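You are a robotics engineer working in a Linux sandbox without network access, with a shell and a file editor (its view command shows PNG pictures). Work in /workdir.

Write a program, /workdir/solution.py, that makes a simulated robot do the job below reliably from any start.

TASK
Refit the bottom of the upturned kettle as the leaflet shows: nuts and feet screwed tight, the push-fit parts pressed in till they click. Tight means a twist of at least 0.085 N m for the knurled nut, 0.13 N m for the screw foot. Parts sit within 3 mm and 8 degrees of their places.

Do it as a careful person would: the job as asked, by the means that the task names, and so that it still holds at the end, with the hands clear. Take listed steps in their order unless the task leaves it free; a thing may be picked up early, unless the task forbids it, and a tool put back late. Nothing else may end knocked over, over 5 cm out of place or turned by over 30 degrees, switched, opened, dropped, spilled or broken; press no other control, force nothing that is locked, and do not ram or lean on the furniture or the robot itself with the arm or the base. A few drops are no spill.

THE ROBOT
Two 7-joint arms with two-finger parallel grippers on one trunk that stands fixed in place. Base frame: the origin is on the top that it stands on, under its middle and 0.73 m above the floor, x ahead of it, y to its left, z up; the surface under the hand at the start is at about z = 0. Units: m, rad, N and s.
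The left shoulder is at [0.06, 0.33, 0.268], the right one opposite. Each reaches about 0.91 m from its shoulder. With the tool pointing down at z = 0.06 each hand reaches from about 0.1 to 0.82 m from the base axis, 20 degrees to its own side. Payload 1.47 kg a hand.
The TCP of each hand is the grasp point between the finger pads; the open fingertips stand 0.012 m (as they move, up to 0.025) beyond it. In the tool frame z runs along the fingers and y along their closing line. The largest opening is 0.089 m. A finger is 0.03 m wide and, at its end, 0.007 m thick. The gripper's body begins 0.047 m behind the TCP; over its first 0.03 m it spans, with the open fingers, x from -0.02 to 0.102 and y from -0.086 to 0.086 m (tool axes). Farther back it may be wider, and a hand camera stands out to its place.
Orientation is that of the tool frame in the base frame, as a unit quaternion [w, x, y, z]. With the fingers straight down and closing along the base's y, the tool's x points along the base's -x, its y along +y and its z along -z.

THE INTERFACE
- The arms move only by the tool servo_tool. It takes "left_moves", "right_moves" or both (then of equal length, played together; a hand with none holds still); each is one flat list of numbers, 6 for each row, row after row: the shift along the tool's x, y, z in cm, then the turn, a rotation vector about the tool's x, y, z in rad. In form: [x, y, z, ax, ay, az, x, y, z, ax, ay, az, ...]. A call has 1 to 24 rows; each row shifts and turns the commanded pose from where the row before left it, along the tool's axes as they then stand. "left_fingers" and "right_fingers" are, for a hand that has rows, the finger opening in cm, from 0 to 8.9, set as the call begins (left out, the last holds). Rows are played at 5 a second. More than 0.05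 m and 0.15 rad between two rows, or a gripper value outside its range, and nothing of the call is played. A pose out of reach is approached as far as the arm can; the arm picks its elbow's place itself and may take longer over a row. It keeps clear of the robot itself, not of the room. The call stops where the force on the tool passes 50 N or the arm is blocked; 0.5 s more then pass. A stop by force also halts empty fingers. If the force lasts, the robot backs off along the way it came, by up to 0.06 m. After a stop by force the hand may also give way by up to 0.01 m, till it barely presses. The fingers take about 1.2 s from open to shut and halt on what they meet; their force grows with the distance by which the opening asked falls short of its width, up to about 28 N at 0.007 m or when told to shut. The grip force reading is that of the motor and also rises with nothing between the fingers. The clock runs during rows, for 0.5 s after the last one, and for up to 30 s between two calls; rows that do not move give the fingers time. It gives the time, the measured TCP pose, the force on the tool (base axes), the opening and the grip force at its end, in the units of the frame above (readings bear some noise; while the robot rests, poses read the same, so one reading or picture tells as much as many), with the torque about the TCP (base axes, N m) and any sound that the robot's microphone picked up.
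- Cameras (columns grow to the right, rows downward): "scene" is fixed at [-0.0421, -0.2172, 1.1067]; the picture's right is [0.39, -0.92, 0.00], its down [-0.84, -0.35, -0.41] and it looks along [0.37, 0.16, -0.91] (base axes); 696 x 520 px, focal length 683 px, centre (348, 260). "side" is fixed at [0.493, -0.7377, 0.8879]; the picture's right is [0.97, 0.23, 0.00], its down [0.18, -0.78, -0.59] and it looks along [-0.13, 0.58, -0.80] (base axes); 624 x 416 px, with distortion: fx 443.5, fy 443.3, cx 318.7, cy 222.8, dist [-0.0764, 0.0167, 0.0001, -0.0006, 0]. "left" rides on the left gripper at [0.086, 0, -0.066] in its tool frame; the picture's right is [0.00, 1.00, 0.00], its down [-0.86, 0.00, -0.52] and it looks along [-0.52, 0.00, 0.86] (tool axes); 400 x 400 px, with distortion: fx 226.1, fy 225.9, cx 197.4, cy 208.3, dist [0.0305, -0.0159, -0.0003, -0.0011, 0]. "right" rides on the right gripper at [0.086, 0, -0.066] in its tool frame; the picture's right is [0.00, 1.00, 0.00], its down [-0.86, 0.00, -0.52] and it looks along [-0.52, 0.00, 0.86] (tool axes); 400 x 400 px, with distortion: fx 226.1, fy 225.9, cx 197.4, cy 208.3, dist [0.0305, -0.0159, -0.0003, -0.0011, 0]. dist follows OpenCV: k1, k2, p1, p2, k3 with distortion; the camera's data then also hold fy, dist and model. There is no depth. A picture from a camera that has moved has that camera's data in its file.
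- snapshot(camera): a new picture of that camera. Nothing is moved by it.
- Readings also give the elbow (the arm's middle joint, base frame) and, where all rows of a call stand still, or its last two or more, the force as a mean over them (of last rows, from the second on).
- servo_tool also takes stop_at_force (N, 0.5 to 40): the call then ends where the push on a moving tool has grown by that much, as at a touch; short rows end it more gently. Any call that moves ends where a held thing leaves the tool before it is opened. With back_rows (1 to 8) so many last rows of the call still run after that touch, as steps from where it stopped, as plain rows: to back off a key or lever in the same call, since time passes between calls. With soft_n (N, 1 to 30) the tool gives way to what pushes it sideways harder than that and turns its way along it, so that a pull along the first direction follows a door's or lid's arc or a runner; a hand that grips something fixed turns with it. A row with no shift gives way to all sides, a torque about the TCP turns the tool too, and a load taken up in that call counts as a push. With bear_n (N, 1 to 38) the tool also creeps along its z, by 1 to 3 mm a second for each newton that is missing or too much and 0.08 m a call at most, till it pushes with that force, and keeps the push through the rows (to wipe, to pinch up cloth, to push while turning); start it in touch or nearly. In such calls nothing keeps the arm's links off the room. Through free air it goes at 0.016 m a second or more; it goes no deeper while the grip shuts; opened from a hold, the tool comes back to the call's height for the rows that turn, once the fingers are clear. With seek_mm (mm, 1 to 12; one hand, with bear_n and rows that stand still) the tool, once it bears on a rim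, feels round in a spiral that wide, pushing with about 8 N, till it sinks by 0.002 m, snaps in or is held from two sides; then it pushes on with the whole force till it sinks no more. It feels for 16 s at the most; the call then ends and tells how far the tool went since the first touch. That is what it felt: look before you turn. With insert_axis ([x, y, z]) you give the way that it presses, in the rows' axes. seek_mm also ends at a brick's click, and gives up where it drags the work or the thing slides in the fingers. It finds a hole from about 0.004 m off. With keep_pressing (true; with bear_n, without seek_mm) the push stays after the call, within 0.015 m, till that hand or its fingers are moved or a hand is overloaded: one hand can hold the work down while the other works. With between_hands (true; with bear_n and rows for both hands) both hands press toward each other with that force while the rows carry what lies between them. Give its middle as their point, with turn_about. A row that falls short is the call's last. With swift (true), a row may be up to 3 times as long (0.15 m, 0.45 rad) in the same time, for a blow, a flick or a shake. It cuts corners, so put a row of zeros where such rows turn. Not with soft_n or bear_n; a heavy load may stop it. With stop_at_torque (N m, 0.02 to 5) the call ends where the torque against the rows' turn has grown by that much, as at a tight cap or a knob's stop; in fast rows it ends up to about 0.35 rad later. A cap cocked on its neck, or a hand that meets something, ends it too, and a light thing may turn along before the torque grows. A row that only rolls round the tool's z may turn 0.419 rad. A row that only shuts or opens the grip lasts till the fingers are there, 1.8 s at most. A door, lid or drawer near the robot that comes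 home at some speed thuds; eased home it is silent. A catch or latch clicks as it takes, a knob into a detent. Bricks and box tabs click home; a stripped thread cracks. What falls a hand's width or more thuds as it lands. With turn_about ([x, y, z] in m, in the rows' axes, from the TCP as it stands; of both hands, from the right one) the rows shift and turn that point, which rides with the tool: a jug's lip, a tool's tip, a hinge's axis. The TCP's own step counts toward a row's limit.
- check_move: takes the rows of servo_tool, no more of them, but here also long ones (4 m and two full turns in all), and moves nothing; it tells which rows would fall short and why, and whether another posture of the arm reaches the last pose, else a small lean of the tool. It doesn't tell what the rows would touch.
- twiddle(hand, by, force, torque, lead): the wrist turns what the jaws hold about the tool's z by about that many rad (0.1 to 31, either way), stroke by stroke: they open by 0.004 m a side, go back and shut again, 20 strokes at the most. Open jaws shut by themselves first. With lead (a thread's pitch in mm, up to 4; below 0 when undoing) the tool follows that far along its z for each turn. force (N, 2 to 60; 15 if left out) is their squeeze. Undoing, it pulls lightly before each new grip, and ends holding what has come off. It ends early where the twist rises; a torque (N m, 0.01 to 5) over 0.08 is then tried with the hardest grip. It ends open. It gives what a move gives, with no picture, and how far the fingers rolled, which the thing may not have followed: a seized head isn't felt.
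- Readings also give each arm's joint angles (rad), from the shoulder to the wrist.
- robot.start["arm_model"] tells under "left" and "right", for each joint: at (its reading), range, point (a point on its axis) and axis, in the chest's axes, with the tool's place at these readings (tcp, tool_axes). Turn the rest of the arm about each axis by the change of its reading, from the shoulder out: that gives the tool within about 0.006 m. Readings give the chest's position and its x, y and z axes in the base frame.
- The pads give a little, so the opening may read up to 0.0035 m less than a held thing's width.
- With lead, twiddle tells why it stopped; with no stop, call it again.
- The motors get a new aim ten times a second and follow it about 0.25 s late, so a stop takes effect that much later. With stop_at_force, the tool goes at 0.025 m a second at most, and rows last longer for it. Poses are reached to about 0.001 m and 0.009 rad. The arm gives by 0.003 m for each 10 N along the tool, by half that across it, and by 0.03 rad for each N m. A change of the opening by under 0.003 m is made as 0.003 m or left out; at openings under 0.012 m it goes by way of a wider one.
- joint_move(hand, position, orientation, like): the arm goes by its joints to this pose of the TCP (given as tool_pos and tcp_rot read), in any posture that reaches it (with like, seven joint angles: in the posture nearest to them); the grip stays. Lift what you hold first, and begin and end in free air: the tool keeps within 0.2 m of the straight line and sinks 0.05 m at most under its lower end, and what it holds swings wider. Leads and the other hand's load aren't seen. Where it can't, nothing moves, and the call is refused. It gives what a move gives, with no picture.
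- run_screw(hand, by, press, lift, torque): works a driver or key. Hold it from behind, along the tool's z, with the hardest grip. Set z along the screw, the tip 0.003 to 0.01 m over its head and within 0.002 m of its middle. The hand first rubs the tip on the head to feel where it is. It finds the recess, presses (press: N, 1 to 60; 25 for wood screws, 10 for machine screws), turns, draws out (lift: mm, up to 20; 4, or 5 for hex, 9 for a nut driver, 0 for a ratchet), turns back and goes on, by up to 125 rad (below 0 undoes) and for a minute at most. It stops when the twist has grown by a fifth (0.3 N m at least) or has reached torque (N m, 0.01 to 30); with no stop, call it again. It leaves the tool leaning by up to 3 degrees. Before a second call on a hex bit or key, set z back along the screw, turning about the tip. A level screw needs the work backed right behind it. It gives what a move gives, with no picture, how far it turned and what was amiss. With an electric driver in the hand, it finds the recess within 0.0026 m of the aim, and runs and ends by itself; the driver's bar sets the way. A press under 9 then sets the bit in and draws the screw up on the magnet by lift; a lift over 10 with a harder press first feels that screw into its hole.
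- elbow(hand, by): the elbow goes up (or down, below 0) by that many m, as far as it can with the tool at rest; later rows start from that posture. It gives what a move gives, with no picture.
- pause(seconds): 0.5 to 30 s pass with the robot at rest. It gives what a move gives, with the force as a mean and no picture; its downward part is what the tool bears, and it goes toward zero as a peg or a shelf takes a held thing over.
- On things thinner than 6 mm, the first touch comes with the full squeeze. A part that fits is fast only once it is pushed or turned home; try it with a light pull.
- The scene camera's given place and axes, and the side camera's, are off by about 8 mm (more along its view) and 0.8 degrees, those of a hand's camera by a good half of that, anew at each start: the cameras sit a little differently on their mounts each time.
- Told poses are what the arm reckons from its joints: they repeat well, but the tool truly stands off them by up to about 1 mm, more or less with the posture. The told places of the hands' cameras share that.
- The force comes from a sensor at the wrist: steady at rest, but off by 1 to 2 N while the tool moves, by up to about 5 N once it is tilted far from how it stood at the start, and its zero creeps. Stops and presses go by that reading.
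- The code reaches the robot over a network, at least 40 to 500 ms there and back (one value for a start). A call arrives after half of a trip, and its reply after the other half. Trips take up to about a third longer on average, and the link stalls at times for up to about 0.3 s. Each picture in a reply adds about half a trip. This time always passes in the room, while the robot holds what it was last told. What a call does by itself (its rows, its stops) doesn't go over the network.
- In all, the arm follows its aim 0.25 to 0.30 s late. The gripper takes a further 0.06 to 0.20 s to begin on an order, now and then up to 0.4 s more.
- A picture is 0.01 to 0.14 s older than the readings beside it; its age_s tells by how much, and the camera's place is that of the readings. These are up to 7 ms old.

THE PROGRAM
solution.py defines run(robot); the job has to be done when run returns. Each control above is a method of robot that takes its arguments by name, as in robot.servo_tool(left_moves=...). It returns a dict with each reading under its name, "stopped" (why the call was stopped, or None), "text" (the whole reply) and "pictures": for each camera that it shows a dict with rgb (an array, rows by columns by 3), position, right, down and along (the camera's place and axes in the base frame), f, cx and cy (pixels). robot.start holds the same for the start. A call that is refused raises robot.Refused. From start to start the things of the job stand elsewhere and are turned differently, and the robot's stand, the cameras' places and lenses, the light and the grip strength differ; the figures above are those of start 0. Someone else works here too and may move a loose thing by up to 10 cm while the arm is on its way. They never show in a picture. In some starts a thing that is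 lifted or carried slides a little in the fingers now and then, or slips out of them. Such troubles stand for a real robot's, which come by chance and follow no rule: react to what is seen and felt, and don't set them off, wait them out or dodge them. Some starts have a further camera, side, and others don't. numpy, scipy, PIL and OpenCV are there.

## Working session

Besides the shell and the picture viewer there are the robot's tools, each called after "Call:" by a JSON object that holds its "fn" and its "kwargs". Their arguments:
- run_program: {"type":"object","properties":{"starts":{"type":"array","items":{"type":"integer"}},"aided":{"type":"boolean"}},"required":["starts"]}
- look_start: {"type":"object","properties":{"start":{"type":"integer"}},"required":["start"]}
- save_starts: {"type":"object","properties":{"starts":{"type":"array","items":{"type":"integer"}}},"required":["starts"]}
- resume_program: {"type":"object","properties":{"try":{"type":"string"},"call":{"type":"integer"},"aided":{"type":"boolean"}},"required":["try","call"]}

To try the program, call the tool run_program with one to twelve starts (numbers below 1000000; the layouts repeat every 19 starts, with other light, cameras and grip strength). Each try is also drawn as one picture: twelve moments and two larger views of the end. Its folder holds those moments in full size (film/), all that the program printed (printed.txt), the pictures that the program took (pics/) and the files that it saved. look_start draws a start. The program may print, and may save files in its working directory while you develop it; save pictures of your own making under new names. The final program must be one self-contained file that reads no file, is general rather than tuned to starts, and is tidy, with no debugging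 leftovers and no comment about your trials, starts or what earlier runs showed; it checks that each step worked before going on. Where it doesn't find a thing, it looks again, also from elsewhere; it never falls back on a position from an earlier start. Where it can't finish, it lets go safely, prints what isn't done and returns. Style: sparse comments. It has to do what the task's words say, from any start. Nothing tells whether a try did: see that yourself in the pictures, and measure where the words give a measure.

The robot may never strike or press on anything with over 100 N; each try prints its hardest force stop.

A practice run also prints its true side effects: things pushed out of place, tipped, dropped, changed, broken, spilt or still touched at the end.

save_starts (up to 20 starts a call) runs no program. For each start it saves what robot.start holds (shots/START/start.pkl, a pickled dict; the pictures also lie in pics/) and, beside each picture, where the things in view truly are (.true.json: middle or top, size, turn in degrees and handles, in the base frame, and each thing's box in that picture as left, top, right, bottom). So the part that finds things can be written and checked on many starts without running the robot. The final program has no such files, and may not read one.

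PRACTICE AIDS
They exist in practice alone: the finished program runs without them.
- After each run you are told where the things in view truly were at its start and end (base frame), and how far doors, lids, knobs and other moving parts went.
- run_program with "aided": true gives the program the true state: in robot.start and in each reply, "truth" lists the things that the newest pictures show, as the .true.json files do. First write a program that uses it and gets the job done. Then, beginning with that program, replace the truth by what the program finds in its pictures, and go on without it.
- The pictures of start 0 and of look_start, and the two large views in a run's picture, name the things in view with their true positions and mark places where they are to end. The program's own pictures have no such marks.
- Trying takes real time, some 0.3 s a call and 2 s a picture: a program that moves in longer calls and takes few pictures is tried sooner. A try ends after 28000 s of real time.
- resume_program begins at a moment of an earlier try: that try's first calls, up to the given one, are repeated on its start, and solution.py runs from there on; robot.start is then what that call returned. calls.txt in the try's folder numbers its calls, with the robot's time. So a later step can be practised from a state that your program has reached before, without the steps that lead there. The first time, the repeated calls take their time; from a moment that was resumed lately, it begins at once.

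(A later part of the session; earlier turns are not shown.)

```bash
cd /workdir/dev; cat src/e_see.py; cat x_common.py lab.py b.sh build.sh pr.sh
```

```text
# ---------------------------------------------------------------- matching shapes to pictures

def hand_solids(arm):
    gap, tip = arm.opening / 2 / MM, fingertip(arm.opening) / MM
    prisms = []
    for s in (-1, 1):
        prisms += [slab(31, 7.5, tip - 14, tip, 0, s * (gap + 3.8)), slab(32, 15, tip - 42, tip - 11, 0, s * (gap + 7.6)),
                   slab(36, 34, -50, tip - 32, 0, s * (gap + 19)), slab(40, 50, -75, -25, 0, s * (gap + 25))]
    return [(arm.pose, shape(*prisms))]


class View:
    """A picture with its camera; lens corrects the told place of the camera."""

    def __init__(self, picture, lens=np.eye(4), screens=()):
        self.told = at(*picture["position"])
        self.told[:3, :3] = Rotation.from_matrix(np.array([picture["right"], picture["down"], picture["along"]]).T).as_matrix()
        self.pose = self.told @ lens
        self.focus = np.array([picture["f"], picture.get("fy", picture["f"])])
        self.centre = np.array([picture["cx"], picture["cy"]])
        self.dist = np.array(picture.get("dist", np.zeros(5)), float)
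        self.screens = list(screens)
        self.rgb = picture["rgb"].astype(np.float32)
        self.limits = np.array(self.rgb.shape[1::-1])
        self.soft = cv2.GaussianBlur(np.sqrt(self.rgb + 12) * 20, (0, 0), 0.7)
        self.slopes = np.dstack([cv2.Sobel(self.soft, cv2.CV_32F, 1 - k, k, scale=1 / 8) for k in (0, 1)])

    def pixels(self, local):
        z = np.maximum(local[..., 2], 1e-3)
        x, y = local[..., 0] / z, local[..., 1] / z
        k1, k2, p1, p2, k3 = self.dist
        r = np.minimum(x * x + y * y, 2.0)
        g = 1 + r * (k1 + r * (k2 + r * k3))
        return np.stack([x * g + 2 * p1 * x * y + p2 * (r + 2 * x * x), y * g + p1 * (r + 2 * y * y) + 2 * p2 * x * y], -1) * self.focus + self.centre

    def project(self, points):
        return self.pixels(carry(inv(self.pose), points))

    def holds(self, pixels, border=4):
        return ((pixels > border) & (pixels < self.limits - 1 - border)).all(-1)

    def rays(self, pixels):
        K = np.array([[self.focus[0], 0, self.centre[0]], [0, self.focus[1], self.centre[1]], [0, 0, 1]])
        flat = cv2.undistortPoints(np.array(pixels, float).reshape(-1, 1, 2), K, self.dist)[:, 0]
        rays = np.c_[flat, np.ones(len(flat))] @ self.pose[:3, :3].T
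        return rays / size(rays)[:, None]

    def on_level(self, pixels, z):
        rays = self.rays(pixels)
        return self.pose[:3, 3] + rays * (z - self.pose[2, 3]) / np.minimum(rays[:, 2:], -0.05)

    def sees(self, points, solids=()):
        eye = self.pose[:3, 3]
        seen = self.holds(self.project(points))
        for pose, body in [*self.screens, *solids]:
            back = inv(pose)
            seen[seen] = ~blocked(body, carry(back, points[seen]), carry(back, eye))
        return seen


def blocked(body, points, eye):
    """Whether a shape stands between points and the eye."""
    way = eye - points
    way /= size(way)[:, None]
    low, high = bounds(body)
    with np.errstate(divide="ignore", invalid="ignore"):
        a, b = (low - points) / way, (high - points) / way
    t, end = np.maximum(np.minimum(a, b).max(1), 0.7 * MM), np.maximum(a, b).min(1)
    hit = np.zeros(len(points), bool)
    for _ in range(40):
        live = np.flatnonzero((t < end) & ~hit)
        if not len(live):
            break
        d = depth(body, points[live] + way[live] * t[live, None])
        hit[live] = d < -0.05 * MM
        t[live] += np.maximum(d, 0.7 * MM)
    return hit


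def sample(image, pixels, how=cv2.INTER_LINEAR):
    flat = pixels.reshape(-1, 2).astype(np.float32)
    count = len(flat)
    grid = np.resize(flat, (count // 1000 + 1, min(count + 1, 1000), 2)) if count else np.zeros((1, 1, 2), np.float32)
    out = cv2.remap(image, grid, None, how, borderMode=cv2.BORDER_REPLICATE)
    return out.reshape((-1,) + image.shape[2:])[:count].reshape(pixels.shape[:-1] + image.shape[2:])


def outline(prism, spacing):
    x, y, hx, hy, r = prism[:5]
    points, normals = [], []
    for i, corner in enumerate(np.array([(1, 1), (-1, 1), (-1, -1), (1, -1)]) * (hx - r, hy - r)):
        count = max(int(round(r * np.pi / 2 / spacing)), 3 if hx == hy == r else 0)
        angle = (i + (np.arange(count) + 0.5) / max(count, 1)) * np.pi / 2
        out = np.c_[np.cos(angle), np.sin(angle)]
        side = np.round([np.cos((i + 1) * np.pi / 2), np.sin((i + 1) * np.pi / 2)])
        run = corner * (2 * np.abs(side) - 2)
        count = int(np.ceil(size(run) / spacing))
        points += [corner + out * r, corner + side * r + run * ((np.arange(count) + 0.5) / max(count, 1))[:, None]]
        normals += [out, np.tile(side, (count, 1))]
    return np.vstack(points) + (x, y), np.vstack(normals)


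def edges(body, eye, spacing):
    """Points and directions of the rims and flanks of a shape that show from the eye."""
    points, along = [], []
    for prism in body:
        x, y, hx, hy, r, z0, z1, cut = prism
        step = spacing * (1 + min(hx, hy) / 0.04)
        rim, out = outline(prism, step)
        for z in {z0, z1, *([h for h in body[body[:, 7] == 0, 5:7].ravel() if z0 < h < z1] if cut else [])}:
            points.append(np.c_[rim, np.full(len(rim), z)])
            along.append(np.c_[-out[:, 1], out[:, 0], np.zeros(len(rim))])
        corners = np.array([(x + a * (hx - r), y + b * (hy - r)) for a in (-1, 1) for b in (-1, 1)]) - eye[:2]
        if cut or size(corners).min() <= r:
            continue
        middle = np.arctan2(y - eye[1], x - eye[0])
        angle, half = wrap(np.arctan2(corners[:, 1], corners[:, 0]) - middle), np.arcsin(r / size(corners))
        heights = np.arange(z0 + step / 2, z1, step)
        for s in (-1, 1):
            j = np.argmax(s * angle + half)
            a = middle + angle[j] + s * half[j]
            flank = eye[:2] + size(corners[j]) * np.cos(half[j]) * np.array([np.cos(a), np.sin(a)])
            points.append(np.c_[np.tile(flank, (len(heights), 1)), heights])
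            along.append(np.tile(UP, (len(heights), 1)))
    points, along = np.vstack(points), np.vstack(along)
    keep = np.abs(depth(body, points)) < 0.06 * MM
    keep[keep] = ~blocked(body, points[keep], eye)
    return points[keep], along[keep]


def shown_edges(view, body, pose, others=()):
    eye = carry(inv(pose), view.pose[:3, 3])
    points, along = edges(body, eye, 2.2 * size(eye) / view.focus[0])
    seen = view.sees(carry(pose, points), others)
    return points[seen], along[seen]


def across(view, pose, points, along):
    """Pixels of edge points and the directions across the edges there."""
    pixels = view.project(carry(pose, points))
    run = view.project(carry(pose, points + along * 1e-4)) - pixels
    return pixels, run[..., ::-1] * (1, -1) / (size(run)[..., None] + 1e-9)


def edge_scores(view, poses, points, along):
    """How well the edges of a shape show in the picture, from 0 to 1, for each pose."""
    if not len(points):
        return np.zeros(len(poses))
    pixels, normals = across(view, poses, points, along)
    slopes = np.stack([sample(view.slopes[..., k:k + 3], pixels) for k in (0, 3)], -1)
    strong = size((slopes * normals[..., None, :]).sum(-1))
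    wrong = size((slopes * normals[..., None, ::-1] * (1, -1)).sum(-1))
    net = np.maximum(strong - wrong, 0) * view.holds(pixels)
    return (net / (net + 8)).mean(-1)


def nearest_edges(view, pixels, normals, reach):
    steps = np.arange(-reach - 1, reach + 1.01, 0.5)
    line = pixels[:, None] + normals[:, None] * steps[:, None]
    side = normals[:, None, ::-1] * (1, -1)
    profile = sum(sample(view.soft, line + k * side, cv2.INTER_CUBIC) for k in (-1, 0, 1)) / 3
    slope, steps = size(profile[:, 2:] - profile[:, :-2]), steps[1:-1]
    peaks = slope[:, 1:-1] * ((slope[:, 1:-1] >= slope[:, 2:]) & (slope[:, 1:-1] >= slope[:, :-2]))
    i, j = np.arange(len(pixels)), (peaks * np.exp(-1.4 * (steps[1:-1] / reach) ** 2)).argmax(1) + 1
    a, b, c = slope[i, j - 1], slope[i, j], slope[i, j + 1]
    offset = steps[j] + 0.25 * np.clip((a - c) / np.minimum(a - 2 * b + c, -1e-6), -1, 1)
    return offset, np.clip((peaks[i, j - 1] - 2.5) / 18, 0, 1)


def nudged(pose, step):
    """Shifts a pose and turns it about its own origin, both along the base's axes."""
    out = spin(*step[3:]) @ pose
    out[:3, 3] = pose[:3, 3] + step[:3]
    return out


FLAT = np.array([(1, 0, 0, 0, 0, 0), (0, 1, 0, 0, 0, 0), (0, 0, 0, 0, 0, 1)], float)


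def refine(views, body, pose, freedom=FLAT, others=(), reaches=(3, 2, 1.5, 1.5), lens=None):
    """Fits a pose to the edges in pictures. Returns it, the share of edges that agree, and the lens if one is fitted too."""
    scale = np.where(size(freedom[:, :3]) > 0.5, 1e-4, 1e-4 / size(np.subtract(*bounds(body))) * 2)
    agree = 0.0
    for count, reach in enumerate(reaches):
        if count % 2 == 0:
            shown = [shown_edges(view, body, pose, others) for view in views]
        rows, errors, weights = [], [], []
        for view, (points, along) in zip(views, shown):
            pixels, normals = across(view, pose, points, along)
            offset, weight = nearest_edges(view, pixels, normals, reach)
            tried = [inv(view.pose) @ nudged(pose, step) for step in freedom * scale[:, None]]
            if lens is not None:
                tried += [inv(view.pose @ frame(step[:3], step[3:])) @ pose for step in LENS_STEPS]
            rows.append(((view.pixels(carry(np.array(tried), points)) - pixels) * normals).sum(-1).T)
            errors.append(offset)
            weights.append(weight)
        J, error, weight = np.vstack(rows), np.concatenate(errors), np.concatenate(weights)
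        if len(error) < 8:
            return pose, 0.0, lens
        step = np.zeros(J.shape[1])
        for width in (reach / 2, reach / 3, 0.5, 0.4):
            left = error - J @ step
            w = weight / (1 + (left / width) ** 2)
            step = np.linalg.solve(J.T @ (J * w[:, None]) + 2e-3 * np.eye(len(step)), J.T @ (w * error))
        agree = np.mean((np.abs(error - J @ step) < 0.8) * np.minimum(3 * weight, 1))
        pose = nudged(pose, (step[:len(scale)] * scale) @ freedom)
        if lens is not None:
            change = step[len(scale):] @ LENS_STEPS
            lens = lens @ frame(change[:3], change[3:])
            for view in views:
                view.pose = view.told @ lens
    return pose, agree, lens


LENS_STEPS = np.diag([1e-4] * 3 + [5e-4] * 3)


def search(views, body, pose, steps, others=()):
    """The best of the poses that lie these steps away."""
    poses = np.tile(pose, (len(steps), 1, 1))
    poses[:, :3, :3] = Rotation.from_rotvec(steps[:, 3:]).as_matrix() @ pose[:3, :3]
    poses[:, :3, 3] += steps[:, :3]
    scores = sum(edge_scores(view, poses, *shown_edges(view, body, pose, others)) for view in views)
    return poses[scores.argmax()]


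def grid(freedom, *spans):
    """All steps of (extent, spacing) along each freedom."""
    ranges = [np.arange(-round(extent / step), round(extent / step) + 1) * step for extent, step in spans]
    return np.array(list(itertools.product(*ranges))) @ freedom[:len(spans)]

import pickle, time
KET = at(0.40485, -0.12038, 0.1547, -np.pi / 2)
def room0(b, cover=True):
    b.room += [(at(0, 0.505 + 0.5), shape(slab(4000, 1000, 0, 2000))), (at(0.785 + 0.5), shape(slab(1000, 4000, 0, 2000)))]
    L = at(0.5755, 0.167, 0, 0.035)
    b.room += [(L @ spin(y=29 * DEG), shape(slab(60, 430, 0, 305, x=28))), (L, shape(slab(130, 430, 0, 120, x=130)))]
    posts = [disc(10, 0, 44, 61 * np.cos(a), 61 * np.sin(a)) for a in np.radians([60, 180, 300])]
    b.ket = [(KET, shape(disc(144, -155, 0), slab(60, 24, -140, 2, x=85), slab(210, 175, -155, -143, x=17), slab(45, 70, -155, -75, x=95), *posts))]
    b.room += b.ket
    b.room += [(at(0.279, 0.127), shape(slab(42, 168, 0, 14)))]
    if cover: b.room += [(at(0.434, -0.388), shape(disc(148, 0, 45)))]
def shot(b, arm, name, wait=True, cam=None):
    if wait: b.call('pause', seconds=0.5)
    cam = cam or arm.name
    p = b.robot.snapshot(camera=cam)['pictures'][cam]
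    d = dict(p); d['state'] = {k: v for k, v in b.reply.items() if k not in ('pictures', 'text')}
    pickle.dump(d, open(name + '.pkl', 'wb')); cv2.imwrite(name + '.png', p['rgb'][:, :, ::-1])
    return p
def eye_pose(target, dist, yaw, pitch):
    """camera looks at target from dist; pitch 0 = straight down, 31 deg = tool vertical"""
    T = at(*target, yaw) @ spin(y=31.2 * DEG - pitch) @ DOWN
    axis = T[:3, :3] @ np.array([-0.5176, 0, 0.8556])
    return moved(T, -axis * dist - T[:3, :3] @ CAMERA)
def log(b, arm, tag=''):
    r = b.reply
    print(tag, r['time_s'], arm.name[0], (arm.pose[:3, 3] * 1000).round(1), 'w', round(r[arm.name + '_gripper_width'] * 1000, 1), 'g', r[arm.name + '_gripper_force'], 'F', arm.force, 'M', arm.torque, '|', r['stopped'], '|', {k: v for k, v in r.items() if not k.startswith(('left_', 'right_', 'chest', 'time', 'text', 'pictures', 'stopped', 'truth'))})
import os;os.environ.setdefault('OMP_NUM_THREADS','1');os.environ.setdefault('OPENBLAS_NUM_THREADS','1')
import glob,pickle,time,sys,json
for _f in sorted(glob.glob('/workdir/dev/src/*.py')): exec(compile(open(_f).read(),_f,'exec'))
sys.path.insert(0,'/workdir/dev')
from mont import mont
def load(f): return pickle.load(open(f,'rb'))
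CAL0=dict(zip(('left','right'),load('/workdir/dev/cal0.pkl')))
class Snap: pass
def state(p):
    st=p['state'];h=min(('left','right'),key=lambda h:size(np.array(st[h+'_tool_pos'])-p['position']));a=Snap();w,x,y,z=st[h+'_tcp_rot']
    a.name=h;a.pose=at(*st[h+'_tool_pos']);a.pose[:3,:3]=Rotation.from_quat([x,y,z,w]).as_matrix();a.opening=min(st[h+'_gripper_width'],.0889);return a
def view0(f,cal=CAL0):
    p=load(f);a=state(p);v=View(p,cal[a.name],hand_solids(a));v.arm=a;return v
def draw(v,items,zoom=3,crop=None,centre=None):
    im=cv2.resize(np.uint8(v.rgb[:,:,::-1]),None,fx=zoom,fy=zoom,interpolation=cv2.INTER_CUBIC);allp=[]
    for k,(pose,body) in enumerate(items):
        uv=v.project(carry(pose,shown_edges(v,body,pose,[o for j,o in enumerate(items) if j!=k])[0]));allp.append(uv)
        for u in uv: cv2.circle(im,tuple(int(a*16) for a in (u+.5)*zoom-.5),13,[(0,255,0),(0,255,255),(255,0,255)][k%3],-1,cv2.LINE_AA,4)
    if crop:
        if centre is None: centre=(allp[0].min(0)+allp[0].max(0))/2 if len(allp[0]) else (200,200)
        c=np.clip(centre,crop/2,400-crop/2).astype(int)-crop//2; im=im[c[1]*zoom:(c[1]+crop)*zoom,c[0]*zoom:(c[0]+crop)*zoom]
    return im
KET=at(0.40485,-0.12038,0.1547,-np.pi/2)
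def show(T): return f'{(T[:3,3]*1000).round(2)} yaw {heading(T)/DEG:.2f}'
#!/bin/bash
cd /workdir/dev; ./build.sh src/a_geo.py src/b_arm.py src/c_move.py src/d_parts.py src/e_see.py x_common.py x_phys.py "$@"
#!/bin/bash
# build.sh [extra files...] : concatenates the sources into solution.py
cd /workdir/dev
cat "$@" > /workdir/solution.py
python3 -m py_compile /workdir/solution.py && rm -rf /workdir/__pycache__; wc -l /workdir/solution.py
#!/bin/bash
# prints the log of the newest run
d=$(ls -dt /workdir/runs/*/ | head -1); echo $d; grep -vE "^(left_|right_|chest|time_s|left joints|right joints)" $d/printed.txt | sed "s/| {.*//; s/| None//; s/ [lr] \[[^]]*\]//; s/'size': \[[^]]*\], //" | cut -c1-${1:-170}
```

```bash
cd /workdir/dev; cat x_phys.py; cat x7.py x8.py
```

```text
WHERE = {'ceramic spacer': [at(.23, .23), at(.296, -.007)], 'thermal cut-out': [at(.3413, .0335)], 'steam pipe': [at(.4003, .0357)],
         'kettle control': [at(.5048, .1357, 0, -36 * DEG)], 'knurled nut': [at(.2293, .1729), at(.601, -.087)], 'coupler seal': [at(.18, -.408)],
         'bottom cover': [at(.4338, -.3885, 0, 106.4 * DEG)], 'screw foot': [at(.2567, -.1209), at(.442, .061), at(.546, -.153)],
         'switch paddle': [at(.1396, .1338, 0, 155.5 * DEG)], 'vent cap': [at(.2846, -.0683)]}
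HOLD = at(.2794, .1232, 0, 87.9 * DEG)
def hand(w):
    return np.vstack([finger_balls(w), palm_balls(w) + (0, 0, 0, .004)])
class X(Body):
    def __init__(s, robot):
        super().__init__(robot); room0(s, cover=False); s.things = {}; s.n = 0; s.plan_parking()
        s.fine = [(KET, KETTLE), (KET, HEATER), (KET, KETTLE_BULK), (HOLD, HOLDER)]
    def solids(s): return s.room + list(s.things.values())
    def close(s, skip): return [o for o in s.room if o is not s.ket[0]] + s.fine + [v for k, v in s.things.items() if k != skip]
    def truth(s, name, near):
        t = [t for t in s.robot.snapshot(camera='scene').get('truth', []) if t['name'] == name]
        return min(t, key=lambda t: size(np.array(t['centre'][:2]) - near[:2, 3])) if t else None
    def choose(s, arms, goals, w, skip, rise, back=None):
        out = []
        B = hand(w); G = np.array(goals)
        gap = np.min([clearance(s.close(skip), carry(moved(G, UP * rise * k), B[:, :3]), B[:, 3]) for k in (0, .25, .5, 1)], 0)
        H = moved(G, UP * rise)
        for arm in arms:
            Q, cost = s.postures(arm, H, w, [G])
            cost = cost + 400 * np.maximum(0.006 - gap, 0) + np.where(gap < 0, np.inf, 0) + np.where(s.gaps(arm, Q, w)[1] < .008, np.inf, 0)
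            j = cost.argmin(); out.append((cost[j], arm, G[j], H[j], Q[j], gap[j]))
        c, arm, G, H, Q, gap = min(out, key=lambda o: o[0]); print('choose', arm.name, round(c, 2), 'gap', round(gap * 1000, 1))
        if not np.isfinite(c): raise Trouble('no grasp')
        return arm, G, H, Q
    def pick(s, key, width, tipz, yaws, arms=None):
        name = key[0]; P = s.things[key][0]; w = width + 0.012
        for k in range(3):
            arm, G, H, Q = s.choose(arms or s.arms, [P @ at(z=tipz + fingertip(width), yaw=y) @ DOWN for y in yaws], w, key, 0.045)
            s.park(s.other(arm)); s.fingers(arm, w); s.travel(arm, H, Q); s.n += 1
            shot(s, arm, f'p{s.n}_look'); t = s.truth(name, P)
            if t is None or size(np.array(t['centre'][:2]) - P[:2, 3]) < .003 or name == 'vent cap' or size(np.array(t['centre'][:2]) - P[:2, 3]) > .11: break
            print('MOVED', t); P = at(*t['centre'][:2], P[2, 3], t['yaw'] * DEG); s.things[key] = (P, s.things[key][1])
        s.slide(arm, moved(G, UP * .006)); s.slide(arm, G, rest=1); s.settle(arm, G); log(s, arm, 'at'); print(' err', ((arm.pose - G)[:3, 3] * 1000).round(2))
        s.fingers(arm, 0); log(s, arm, 'grip'); grip = inv(arm.pose) @ P; grip[1, 3] -= (inv(G) @ s.things[key][0])[1, 3] * 0 + grip[1, 3] - (inv(G) @ P)[1, 3]
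        shot(s, arm, f'p{s.n}_grip'); s.slide(arm, H); log(s, arm, 'lift'); shot(s, arm, f'p{s.n}_lift')
        body = s.things.pop(key)[1]; lo, hi = bounds(body); arm.load = np.r_[carry(grip, (lo + hi) / 2), size(hi - lo) / 2][None]
        if size(hi - lo) > .06: arm.load = np.array([np.r_[carry(grip, (x, y, .012)), .016] for x in (lo[0] + .01, 0, hi[0] - .01) for y in (lo[1] + .01, 0, hi[1] - .01)])
        return arm, grip, body
    def bring(s, arm, grip, seat, yaws, entry, off=(0, 0, 0)):
        arm, G, H, Q = s.choose([arm], [seat @ at(yaw=y) @ inv(grip) for y in yaws], arm.opening + 0.007, None, max(entry + .012, .062 - (seat[2, 3] - KET[2, 3])))
        s.travel(arm, H, Q); shot(s, arm, f'p{s.n}_high')
        H2 = moved(G, UP * (entry + .008) + off); s.slide(arm, H2, rest=1); s.settle(arm, H2); log(s, arm, 'hover'); shot(s, arm, f'p{s.n}_hover')
        return moved(G, off), H
    def h(s, arm, G, tag):
        log(s, arm, f'{tag} d={((arm.pose - G)[:3, 3] * 1000).round(1)}')
    def leave(s, arm, H, key, seat, body):
        s.fingers(arm, arm.opening + .008); s.slide(arm, H); arm.load = np.zeros((0, 4)); s.things[key] = (seat, body); shot(s, arm, f'p{s.n}_done')
        print('TRUE', s.truth(key[0], seat), 'seat', seat[:3, 3].round(4))
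    def stock(s):
        for name, L in WHERE.items():
            for i, P in enumerate(L): s.things[name, i] = (P, BODIES[name])
        s.things['switch arm', 0] = (at(.394, .155, .005, -126 * DEG) @ spin(x=np.pi / 2) @ at(z=-.0125), BODIES['switch arm'])
        s.things['red link', 0] = (at(.4587, .261, .006, 5 * DEG) @ spin(x=np.pi / 2) @ at(z=-.0115), LINK)
        s.things['blue link', 0] = (at(.329, .298, .006, 57 * DEG) @ spin(x=np.pi / 2) @ at(z=-.0115), LINK)
        s.things['pilot light', 0] = (at(.111, -.1032, .006, 267 * DEG) @ spin(x=np.pi / 2) @ at(z=-.012), BODIES['pilot light'])
ROUND = np.arange(24) * 15 * DEG
Z6 = np.zeros(6)
LENS = {'left': frame((.00296, .00074, -.00101), np.radians([-.18, -.29, -.19])), 'right': frame((-.00032, -.00621, .00397), np.radians([.27, .11, .81]))}
def look(b, arm, name):
    return View(shot(b, arm, name), LENS[arm.name], hand_solids(arm))
def kettle(b, arm, name, others=()):
    v = look(b, arm, name)
    P = search([v], KETTLE, KET, grid(FLAT, (.004, .001), (.004, .001), (.03, .015)), others)
    P, a, _ = refine([v], KETTLE, P, others=others); print('kettle', (P[:3, 3] * 1000).round(1), round(heading(P) / DEG, 1), round(a, 2))
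    return P
def heard(b):
    return [l for l in b.reply['text'].split('\n') if not l.startswith(('left', 'right', 'chest', 'time_s', 'stopped'))]
def press(b, arm, G, top, step=6, n=14):
    inward = (arm.base - arm.pose[:3, 3]) * (1, 1, 0); inward /= size(inward)
    for k in range(n):
        F = arm.force - b.bias
        if F[2] > top - 1.5: break
        more = min(step, top - F[2])
        d = -UP * more * 0.3 * MM + inward * more * 0.06 * MM + F * (1, 1, 0) * 0.12 * MM
        b.play(arm, [np.r_[100 * d @ arm.pose[:3, :3], 0, 0, 0]]); b.h(arm, G, 'press'); h = heard(b)
        if h: print('   HEARD', h)

def locate(b, arm, key, name, span=.005, yaw=.25):
    P, body = b.things[key]; v = look(b, arm, name)
    C = P @ at(*np.mean(bounds(body), 0)); shift = inv(C) @ P
    bd = body.copy(); m = np.mean(bounds(body), 0); bd[:, :2] -= m[:2]; bd[:, 5:7] -= m[2]
    C = search([v], bd, C, grid(FLAT, (span, .001), (span, .001), (yaw, .06)))
    C, a, _ = refine([v], bd, C); P2 = C @ shift
    print('locate', key, (C[:3, 3] * 1000).round(1), 'moved', round(apart(P, P2) * 1000, 1), 'turn', (turn_of(P2 @ inv(P)) / DEG).round(1), 'agree', round(a, 2))
    b.things[key] = (P2, body); return P2
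def tilted(P, h, width, beta=35 * DEG, m=.0018):
    """grasp in the part's frame for a lying part"""
    up = P[2, :3]; phi = np.arctan2(up[1], up[0]); print('up', up.round(2))
    c = (-h + m + PAD * np.cos(beta), 0, m + PAD * np.sin(beta))
    return at(yaw=phi) @ at(*c) @ spin(y=beta) @ at(yaw=np.pi) @ DOWN @ at(z=-fingertip(width))
def stand_up(b, key, h, width, spot, arms=None):
    P, body = b.things[key]; w = min(width + .014, .0885)
    g = tilted(P, h, width)
    arm, G, H, Q = b.choose(arms or b.arms, [P @ g], w, key, 0.04)
    print('tool axes', G[:3, :3].round(2).T)
    b.park(b.other(arm)); b.fingers(arm, w); b.travel(arm, H, Q); b.n += 1
    P = locate(b, arm, key, f's{b.n}_look'); G = P @ g
    b.slide(arm, moved(G, UP * .012)); P = locate(b, arm, key, f's{b.n}_near', .002, .1); G = P @ g
    b.slide(arm, G, step=.005, rest=1, stop_at_force=8); b.h(arm, G, 'at'); b.settle(arm, G); b.h(arm, G, 'at')
    b.fingers(arm, 0); log(b, arm, 'grip'); grip = inv(arm.pose) @ P; shot(b, arm, f's{b.n}_grip')
    b.slide(arm, moved(arm.pose, UP * .05)); shot(b, arm, f's{b.n}_lift'); b.things.pop(key)
    arm.load = np.r_[carry(grip, np.mean(bounds(body), 0)), .014][None]
    _, G, H, Q = b.choose([arm], [at(*spot, 0, y) @ inv(grip) for y in ROUND], w, None, .05)
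    b.travel(arm, H, Q); shot(b, arm, f's{b.n}_high')
    b.settle(arm, moved(G, UP * .006)); b.h(arm, G, 'hover'); shot(b, arm, f's{b.n}_hover')
    b.slide(arm, moved(G, -UP * .003), step=.002, stop_at_force=3); b.h(arm, G, 'touch'); shot(b, arm, f's{b.n}_touch')
    b.fingers(arm, w); b.h(arm, G, 'open'); shot(b, arm, f's{b.n}_open')
    b.slide(arm, H); arm.load = np.zeros((0, 4)); b.things[key] = (G @ grip, body)
    locate(b, arm, key, f's{b.n}_stand', .003, .12); print('TRUE', b.truth(key[0], G @ grip))
    return arm
def fit(b, key, width, tipz, yaws, seat_local, seat_yaws, entry, top=36, arms=None):
    arm, grip, body = b.pick(key, width, tipz, yaws, arms)
    seat = b.K @ seat_local
    G, H = b.bring(arm, grip, seat, seat_yaws, entry); yaw = inv(seat) @ G
    b.K = kettle(b, arm, f'p{b.n}_k', [(arm.pose @ grip, body)]); seat = b.K @ seat_local; G = seat @ yaw
    b.settle(arm, moved(G, UP * (entry + .003))); b.bias = arm.force; b.h(arm, G, 'hover'); shot(b, arm, f'p{b.n}_hover2')
    b.slide(arm, moved(G, -UP * .002), step=.003, stop_at_force=5); b.h(arm, G, 'down')
    if top: press(b, arm, G, top, n=22)
    shot(b, arm, f'p{b.n}_pressed'); print(b.truth(key[0], seat))
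    ease(b, arm, G)
    b.leave(arm, H, key, G @ grip, body)
def ease(b, arm, G):
    for k in range(8):
        F = arm.force - b.bias
        if F[2] < 3: break
        inward = (arm.base - arm.pose[:3, 3]) * (1, 1, 0); inward /= size(inward)
        d = UP * F[2] * 0.4 * MM - inward * F[2] * 0.07 * MM + F * (1, 1, 0) * 0.12 * MM
        b.play(arm, [np.r_[100 * d @ arm.pose[:3, :3], 0, 0, 0]]); b.h(arm, G, 'ease')
def resumed(robot, done):
    b = X(robot); b.stock(); b.K = at(.404, -.119, .1547, -np.pi / 2)
    for key in done: b.things[key] = (b.K @ SEAT[key], BODIES[key[0]])
    return b
SEAT = {('ceramic spacer', 0): at(0, .035), ('ceramic spacer', 1): at(0, -.035), ('thermal cut-out', 0): at(), ('steam pipe', 0): at(.031, -.021),
        ('blue link', 0): at(-.03, .015), ('red link', 0): at(-.03, -.015), ('pilot light', 0): at(.031, .021), ('kettle control', 0): at(z=.014),
        ('knurled nut', 0): at(0, .035, .0177), ('knurled nut', 1): at(0, -.035, .0177), ('coupler seal', 0): at(z=.0177), ('switch arm', 0): at(.064),
        ('bottom cover', 0): at(), ('screw foot', 0): at(-.061, 0, .035), ('screw foot', 1): at(.0305, .0528, .035), ('screw foot', 2): at(.0305, -.0528, .035),
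        ('switch paddle', 0): at(.09, 0, .019), ('vent cap', 0): at(.033, -.028, .03)}
KEYS = list(SEAT)
def relocate(b, key, width, h, spot, turn):
    P, body = b.things[key]; C = carry(P, (0, 0, .015)); a = heading(P, 2); w = width + .012
    arm, G, H, Q = b.choose(b.arms, [at(C[0], C[1], .0018 + fingertip(width), a + y) @ DOWN for y in (0, np.pi)], w, key, .04)
    b.park(b.other(arm)); b.fingers(arm, w); b.travel(arm, H, Q); b.n += 1; g = inv(P) @ G
    P = locate(b, arm, key, f'r{b.n}_look'); G = P @ g
    b.slide(arm, G, step=.01, rest=1); b.settle(arm, G); b.fingers(arm, 0); log(b, arm, 'grip'); b.slide(arm, H); b.things.pop(key)
    G2 = at(*spot) @ spin(z=turn - a) @ at(-C[0], -C[1]) @ G
    b.travel(arm, moved(G2, UP * .04)); b.slide(arm, moved(G2, UP * .004)); b.slide(arm, G2, step=.003, stop_at_force=3); b.h(arm, G2, 'down'); b.fingers(arm, w)
    b.slide(arm, moved(G2, UP * .04)); b.things[key] = (G2 @ inv(g), body); locate(b, arm, key, f'r{b.n}_after')

def toppress(b, key, top, height, arms=None):
    P = b.K @ SEAT[key]
    arm, G, H, Q = b.choose(arms or b.arms, [P @ at(z=height + fingertip(0), yaw=y) @ DOWN for y in ROUND], 0, key, .04)
    b.park(b.other(arm)); b.fingers(arm, 0); b.travel(arm, H, Q); b.settle(arm, moved(G, UP * .009)); b.bias = arm.force
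    b.slide(arm, moved(G, -UP * .002), step=.003, stop_at_force=4); b.h(arm, G, 'down')
    press(b, arm, G, top, step=10, n=12); ease(b, arm, G); b.slide(arm, H); print(b.truth(key[0], P))
def run(robot):
    b = resumed(robot, KEYS[:8]); arm = b.arms[1]; R = [arm]
    b.K = kettle(b, arm, 'k0'); print(b.truth('steam pipe', b.K))
    toppress(b, ('red link', 0), 36, .023, R)
    key = ('steam pipe', 0)
    toppress(b, key, 14, .026, R)
    b.K = kettle(b, arm, 'k1'); P = b.K @ SEAT[key]
    arm, G, H, Q = b.choose(R, [P @ at(z=.018 + fingertip(.012), yaw=y) @ DOWN for y in ROUND], .02, key, .04)
    b.fingers(arm, .02); b.travel(arm, H, Q)
    for off in ((0, 0), (.001, 0), (-.001, 0), (0, .001), (0, -.001)):
        b.slide(arm, G, rest=1); b.settle(arm, G); b.fingers(arm, 0); b.h(arm, G, 'grip')
        U = moved(G, (*off, .009)); b.slide(arm, U, step=.002, rest=1); b.h(arm, G, 'up'); t = b.truth(key[0], P); print(off, t['centre'], t['tilt'])
        b.fingers(arm, .02); t = b.truth(key[0], P); print('  let go', t['centre'], t['tilt'])
    b.slide(arm, H)
    key = ('knurled nut', 1)
    arm, grip, body = b.pick(key, .014, .003, ROUND, R)
    G, H = b.bring(arm, grip, b.K @ SEAT[key], ROUND, .007); yaw = inv(b.K @ SEAT[key]) @ G
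    b.K = kettle(b, arm, 'k2', [(arm.pose @ grip, body)]); G = b.K @ SEAT[key] @ yaw
    print('tool yaw in kettle', heading(inv(b.K) @ G) / DEG)
    b.settle(arm, moved(G, UP * .010)); b.bias = arm.force; b.h(arm, G, 'hover'); shot(b, arm, 'nut_hover')
    b.slide(arm, moved(G, -UP * .002), step=.003, stop_at_force=4); b.h(arm, G, 'down'); press(b, arm, G, 6); shot(b, arm, 'nut_down'); print(b.truth(key[0], G))

def text(b): print('   ', [l for l in heard(b)], b.reply['stopped']) if heard(b) else 0
def run(robot):
    b = resumed(robot, KEYS[:9]); arm = b.arms[1]; key = ('knurled nut', 1)
    G = arm.pose.copy(); K0 = heading(b.K)
    def tr(tag):
        t = b.truth(key[0], G); b.h(arm, G, f'{tag} yaw {heading(inv(b.K) @ arm.pose) / DEG:.0f} nut {t["foot_top_z"]} {t["yaw"]}')
    T = at(.3695, -.1218, .2003, K0 + 110 * DEG + np.pi) @ DOWN
    for tq in (.15, 1.0):
        b.fingers(arm, .021); b.slide(arm, T, turn=.4); b.settle(arm, T); tr('ready')
        b.call('twiddle', hand='right', by=.8, lead=.7, torque=tq, force=60); tr('twiddle'); text(b)
    T = at(.3695, -.1218, .2003, K0 + 58 * DEG + np.pi) @ DOWN
    b.fingers(arm, .021); b.slide(arm, T, turn=.4); b.settle(arm, T); b.fingers(arm, 0); tr('undo')
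    for k in range(16):
        b.play(arm, [0, 0, 0, 0, 0, -.07]); (tr if k % 2 == 0 else lambda t: b.h(arm, G, t))('slow'); text(b)
    b.fingers(arm, .021); b.slide(arm, moved(arm.pose, UP * .04))
    key = ('steam pipe', 0); b.K = kettle(b, arm, 'k1'); P = b.K @ SEAT[key]
    arm, G, H, Q = b.choose([arm], [P @ at(z=.02 + fingertip(.012), yaw=y) @ DOWN for y in ROUND], .02, key, .04)
    b.travel(arm, H, Q); b.slide(arm, moved(G, UP * .009), rest=1); b.settle(arm, moved(G, UP * .009)); b.bias = arm.force; b.fingers(arm, 0)
    for k in range(10):
        b.play(arm, [[0, 0, .06, 0, 0, .12], [0, 0, .06, 0, 0, -.24], [0, 0, .04, 0, 0, .12]]); t = b.truth(key[0], P); b.h(arm, G, f'twist {t["centre"]} {t["tilt"]}')
        if arm.force[2] > 12: break
    ease(b, arm, G); b.fingers(arm, .02); b.slide(arm, H); print(b.truth(key[0], P))
```

```bash
cd /workdir; ls start0 start0/pics shots/0 shots/0/pics runs/019_start0; tail -3 runs/019_start0/calls.txt; cat shots/0/pics/000_scene.true.json | head -80; cat dev/fake.py dev/mont.py
```

```text
runs/019_start0:
calls.txt
film
film.png
k1.pkl
k1.png
pics
printed.txt
solution.py

shots/0:
pics
start.pkl

shots/0/pics:
000_left.json
000_left.png
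000_left.true.json
000_right.json
000_right.png
000_right.true.json
000_scene.json
000_scene.png
000_scene.true.json
000_side.json
000_side.png
000_side.true.json

start0:
pics

start0/pics:
000_left.json
000_left.png
000_right.json
000_right.png
000_scene.json
000_scene.png
000_side.json
000_side.png
1069 1057.7 s servo_tool
1070 1058.9 s servo_tool
1071 1059.0 s snapshot
{"time_s": 0.0, "things": [{"name": "thermal cut-out", "centre": [0.341, 0.034, 0.007], "size": [0.018, 0.018, 0.013], "yaw": 96.0, "tilt": 0, "foot_top_z": [0.0, 0.013], "box": [300, 269, 311, 281]}, {"name": "kettle control", "centre": [0.505, 0.136, 0.015], "size": [0.028, 0.086, 0.029], "yaw": -36.0, "tilt": 0, "foot_top_z": [0.0, 0.029], "box": [277, 162, 309, 202]}, {"name": "ceramic spacer", "centre": [0.23, 0.23, 0.007], "size": [0.012, 0.012, 0.014], "yaw": 144.0, "tilt": 0, "foot_top_z": [0.0, 0.014], "box": [171, 283, 180, 293]}, {"name": "ceramic spacer", "centre": [0.296, -0.007, 0.007], "size": [0.012, 0.012, 0.014], "yaw": 106.0, "tilt": 0, "foot_top_z": [0.0, 0.014], "box": [312, 302, 320, 311]}, {"name": "steam pipe", "centre": [0.4, 0.036, 0.013], "size": [0.012, 0.012, 0.026], "yaw": -5.0, "tilt": 0, "foot_top_z": [0.0, 0.026], "box": [314, 239, 322, 251]}, {"name": "coupler seal", "centre": [0.18, -0.408, 0.006], "size": [0.031, 0.031, 0.011], "yaw": -16.0, "tilt": 0, "foot_top_z": [0.0, 0.011], "box": [509, 458, 531, 480]}, {"name": "bottom cover", "centre": [0.434, -0.388, 0.022], "size": [0.147, 0.147, 0.044], "yaw": 106.0, "tilt": 0, "foot_top_z": [0.0, 0.045]}, {"name": "knurled nut", "centre": [0.601, -0.087, 0.006], "size": [0.014, 0.014, 0.011], "yaw": -82.0, "tilt": 0, "foot_top_z": [0.0, 0.011]}, {"name": "knurled nut", "centre": [0.229, 0.173, 0.006], "size": [0.014, 0.014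, 0.011], "yaw": 2.0, "tilt": 0, "foot_top_z": [0.0, 0.011], "box": [199, 297, 209, 306]}, {"name": "red link", "centre": [0.459, 0.261, 0.006], "size": [0.014, 0.012, 0.023], "yaw": 6.0, "tilt": 90, "foot_top_z": [0.0, 0.012], "box": [215, 173, 229, 183]}, {"name": "blue link", "centre": [0.329, 0.298, 0.006], "size": [0.014, 0.012, 0.023], "yaw": 57.0, "tilt": 90, "foot_top_z": [0.0, 0.012], "box": [163, 220, 177, 233]}, {"name": "pilot light", "centre": [0.111, -0.103, 0.006], "size": [0.012, 0.012, 0.024], "yaw": 177.0, "tilt": 91, "foot_top_z": [0.0, 0.012], "box": [316, 422, 328, 438]}, {"name": "switch arm", "centre": [0.394, 0.155, 0.005], "size": [0.072, 0.01, 0.025], "yaw": -126.0, "tilt": 90, "foot_top_z": [0.0, 0.01], "box": [245, 210, 272, 244]}, {"name": "switch paddle", "centre": [0.14, 0.134, 0.006], "size": [0.02, 0.02, 0.012], "yaw": 155.0, "tilt": 0, "foot_top_z": [0.0, 0.012], "box": [191, 348, 207, 364]}, {"name": "screw foot", "centre": [0.442, 0.061, 0.007], "size": [0.019, 0.019, 0.014], "yaw": 136.0, "tilt": 0, "foot_top_z": [0.0, 0.015], "box": [310, 216, 321, 229]}, {"name": "screw foot", "centre": [0.546, -0.153, 0.007], "size": [0.019, 0.019, 0.014], "yaw": -35.0, "tilt": 0, "foot_top_z": [0.0, 0.015], "box": [442, 213, 453, 223]}]}"""Kinematic stand-in for the robot: checks the planning without the simulator."""
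import pickle,numpy as np,sys,time
from scipy.spatial.transform import Rotation
class Fake:
    class Refused(Exception): pass
    def __init__(s,S,start):
        s.S=S;s.start=pickle.load(open(f'/workdir/shots/{start}/start.pkl','rb'));s.st=dict(s.start);s.arms={h:S['Arm'](h,s.start) for h in('left','right')};s.n=0
    def put(s,h,q):
        T=s.arms[h].tool(np.array([q]))[0];x,y,z,w=Rotation.from_matrix(T[:3,:3]).as_quat()
        s.st.update({h+'_joint angles':list(q),h+'_tool_pos':list(T[:3,3]),h+'_tcp_rot':[w,x,y,z]});s.st['time_s']+=2;s.n+=1;return dict(s.st)
    def joint_move(s,hand,position,orientation,like): return s.put(hand,like)
    def pause(s,seconds): return dict(s.st)
    def snapshot(s,camera): return s.start
    def twiddle(s,**k): return dict(s.st)
    def servo_tool(s,**k):
        for h in('left','right'):
            if h+'_moves' in k:
                a=s.arms[h];q=np.array([s.st[h+'_joint angles']]);T=a.tool(q)[0]
                for r in np.reshape(k[h+'_moves'],(-1,6)): T=T@s.S['frame'](r[:3]/100,r[3:]);q=a.solve(T[None],q)[0]
                s.put(h,q[0])
                if h+'_fingers' in k: s.st[h+'_gripper_width']=k[h+'_fingers']/100
        return dict(s.st)
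if __name__=='__main__':
    import os;os.makedirs('/tmp/fake',exist_ok=True);os.chdir('/tmp/fake')
    S={};exec(open('/workdir/solution.py').read(),S);f=Fake(S,0);t=time.time();S['run'](f);print(f.n,'moves',time.time()-t)
import cv2,numpy as np,sys
def mont(files,cols=4,size=450,crop=None,gamma=0.75,out='/tmp/a.png'):
    L=[]
    for f in files:
        a=cv2.imread(f) if isinstance(f,str) else f
        if crop: a=a[crop[1]:crop[3],crop[0]:crop[2]]
        a=(255*(a/255.)**gamma).astype(np.uint8)
        a=cv2.resize(a,(size,int(size*a.shape[0]/a.shape[1])),interpolation=cv2.INTER_CUBIC)
        if isinstance(f,str): cv2.putText(a,f.split('/')[-1][:-4],(4,14),0,0.5,(0,255,0),1)
        L.append(a)
    while len(L)%cols: L.append(np.zeros_like(L[0]))
    cv2.imwrite(out,np.vstack([np.hstack(L[i:i+cols]) for i in range(0,len(L),cols)]))
if __name__=='__main__':
    import argparse
    p=argparse.ArgumentParser();p.add_argument('f',nargs='+');p.add_argument('-c',type=int,default=4);p.add_argument('-s',type=int,default=450);p.add_argument('-k',type=str);p.add_argument('-g',type=float,default=0.75);p.add_argument('-o',default='/tmp/a.png')
    a=p.parse_args();mont(a.f,a.c,a.s,eval(a.k) if a.k else None,a.g,a.o)
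```

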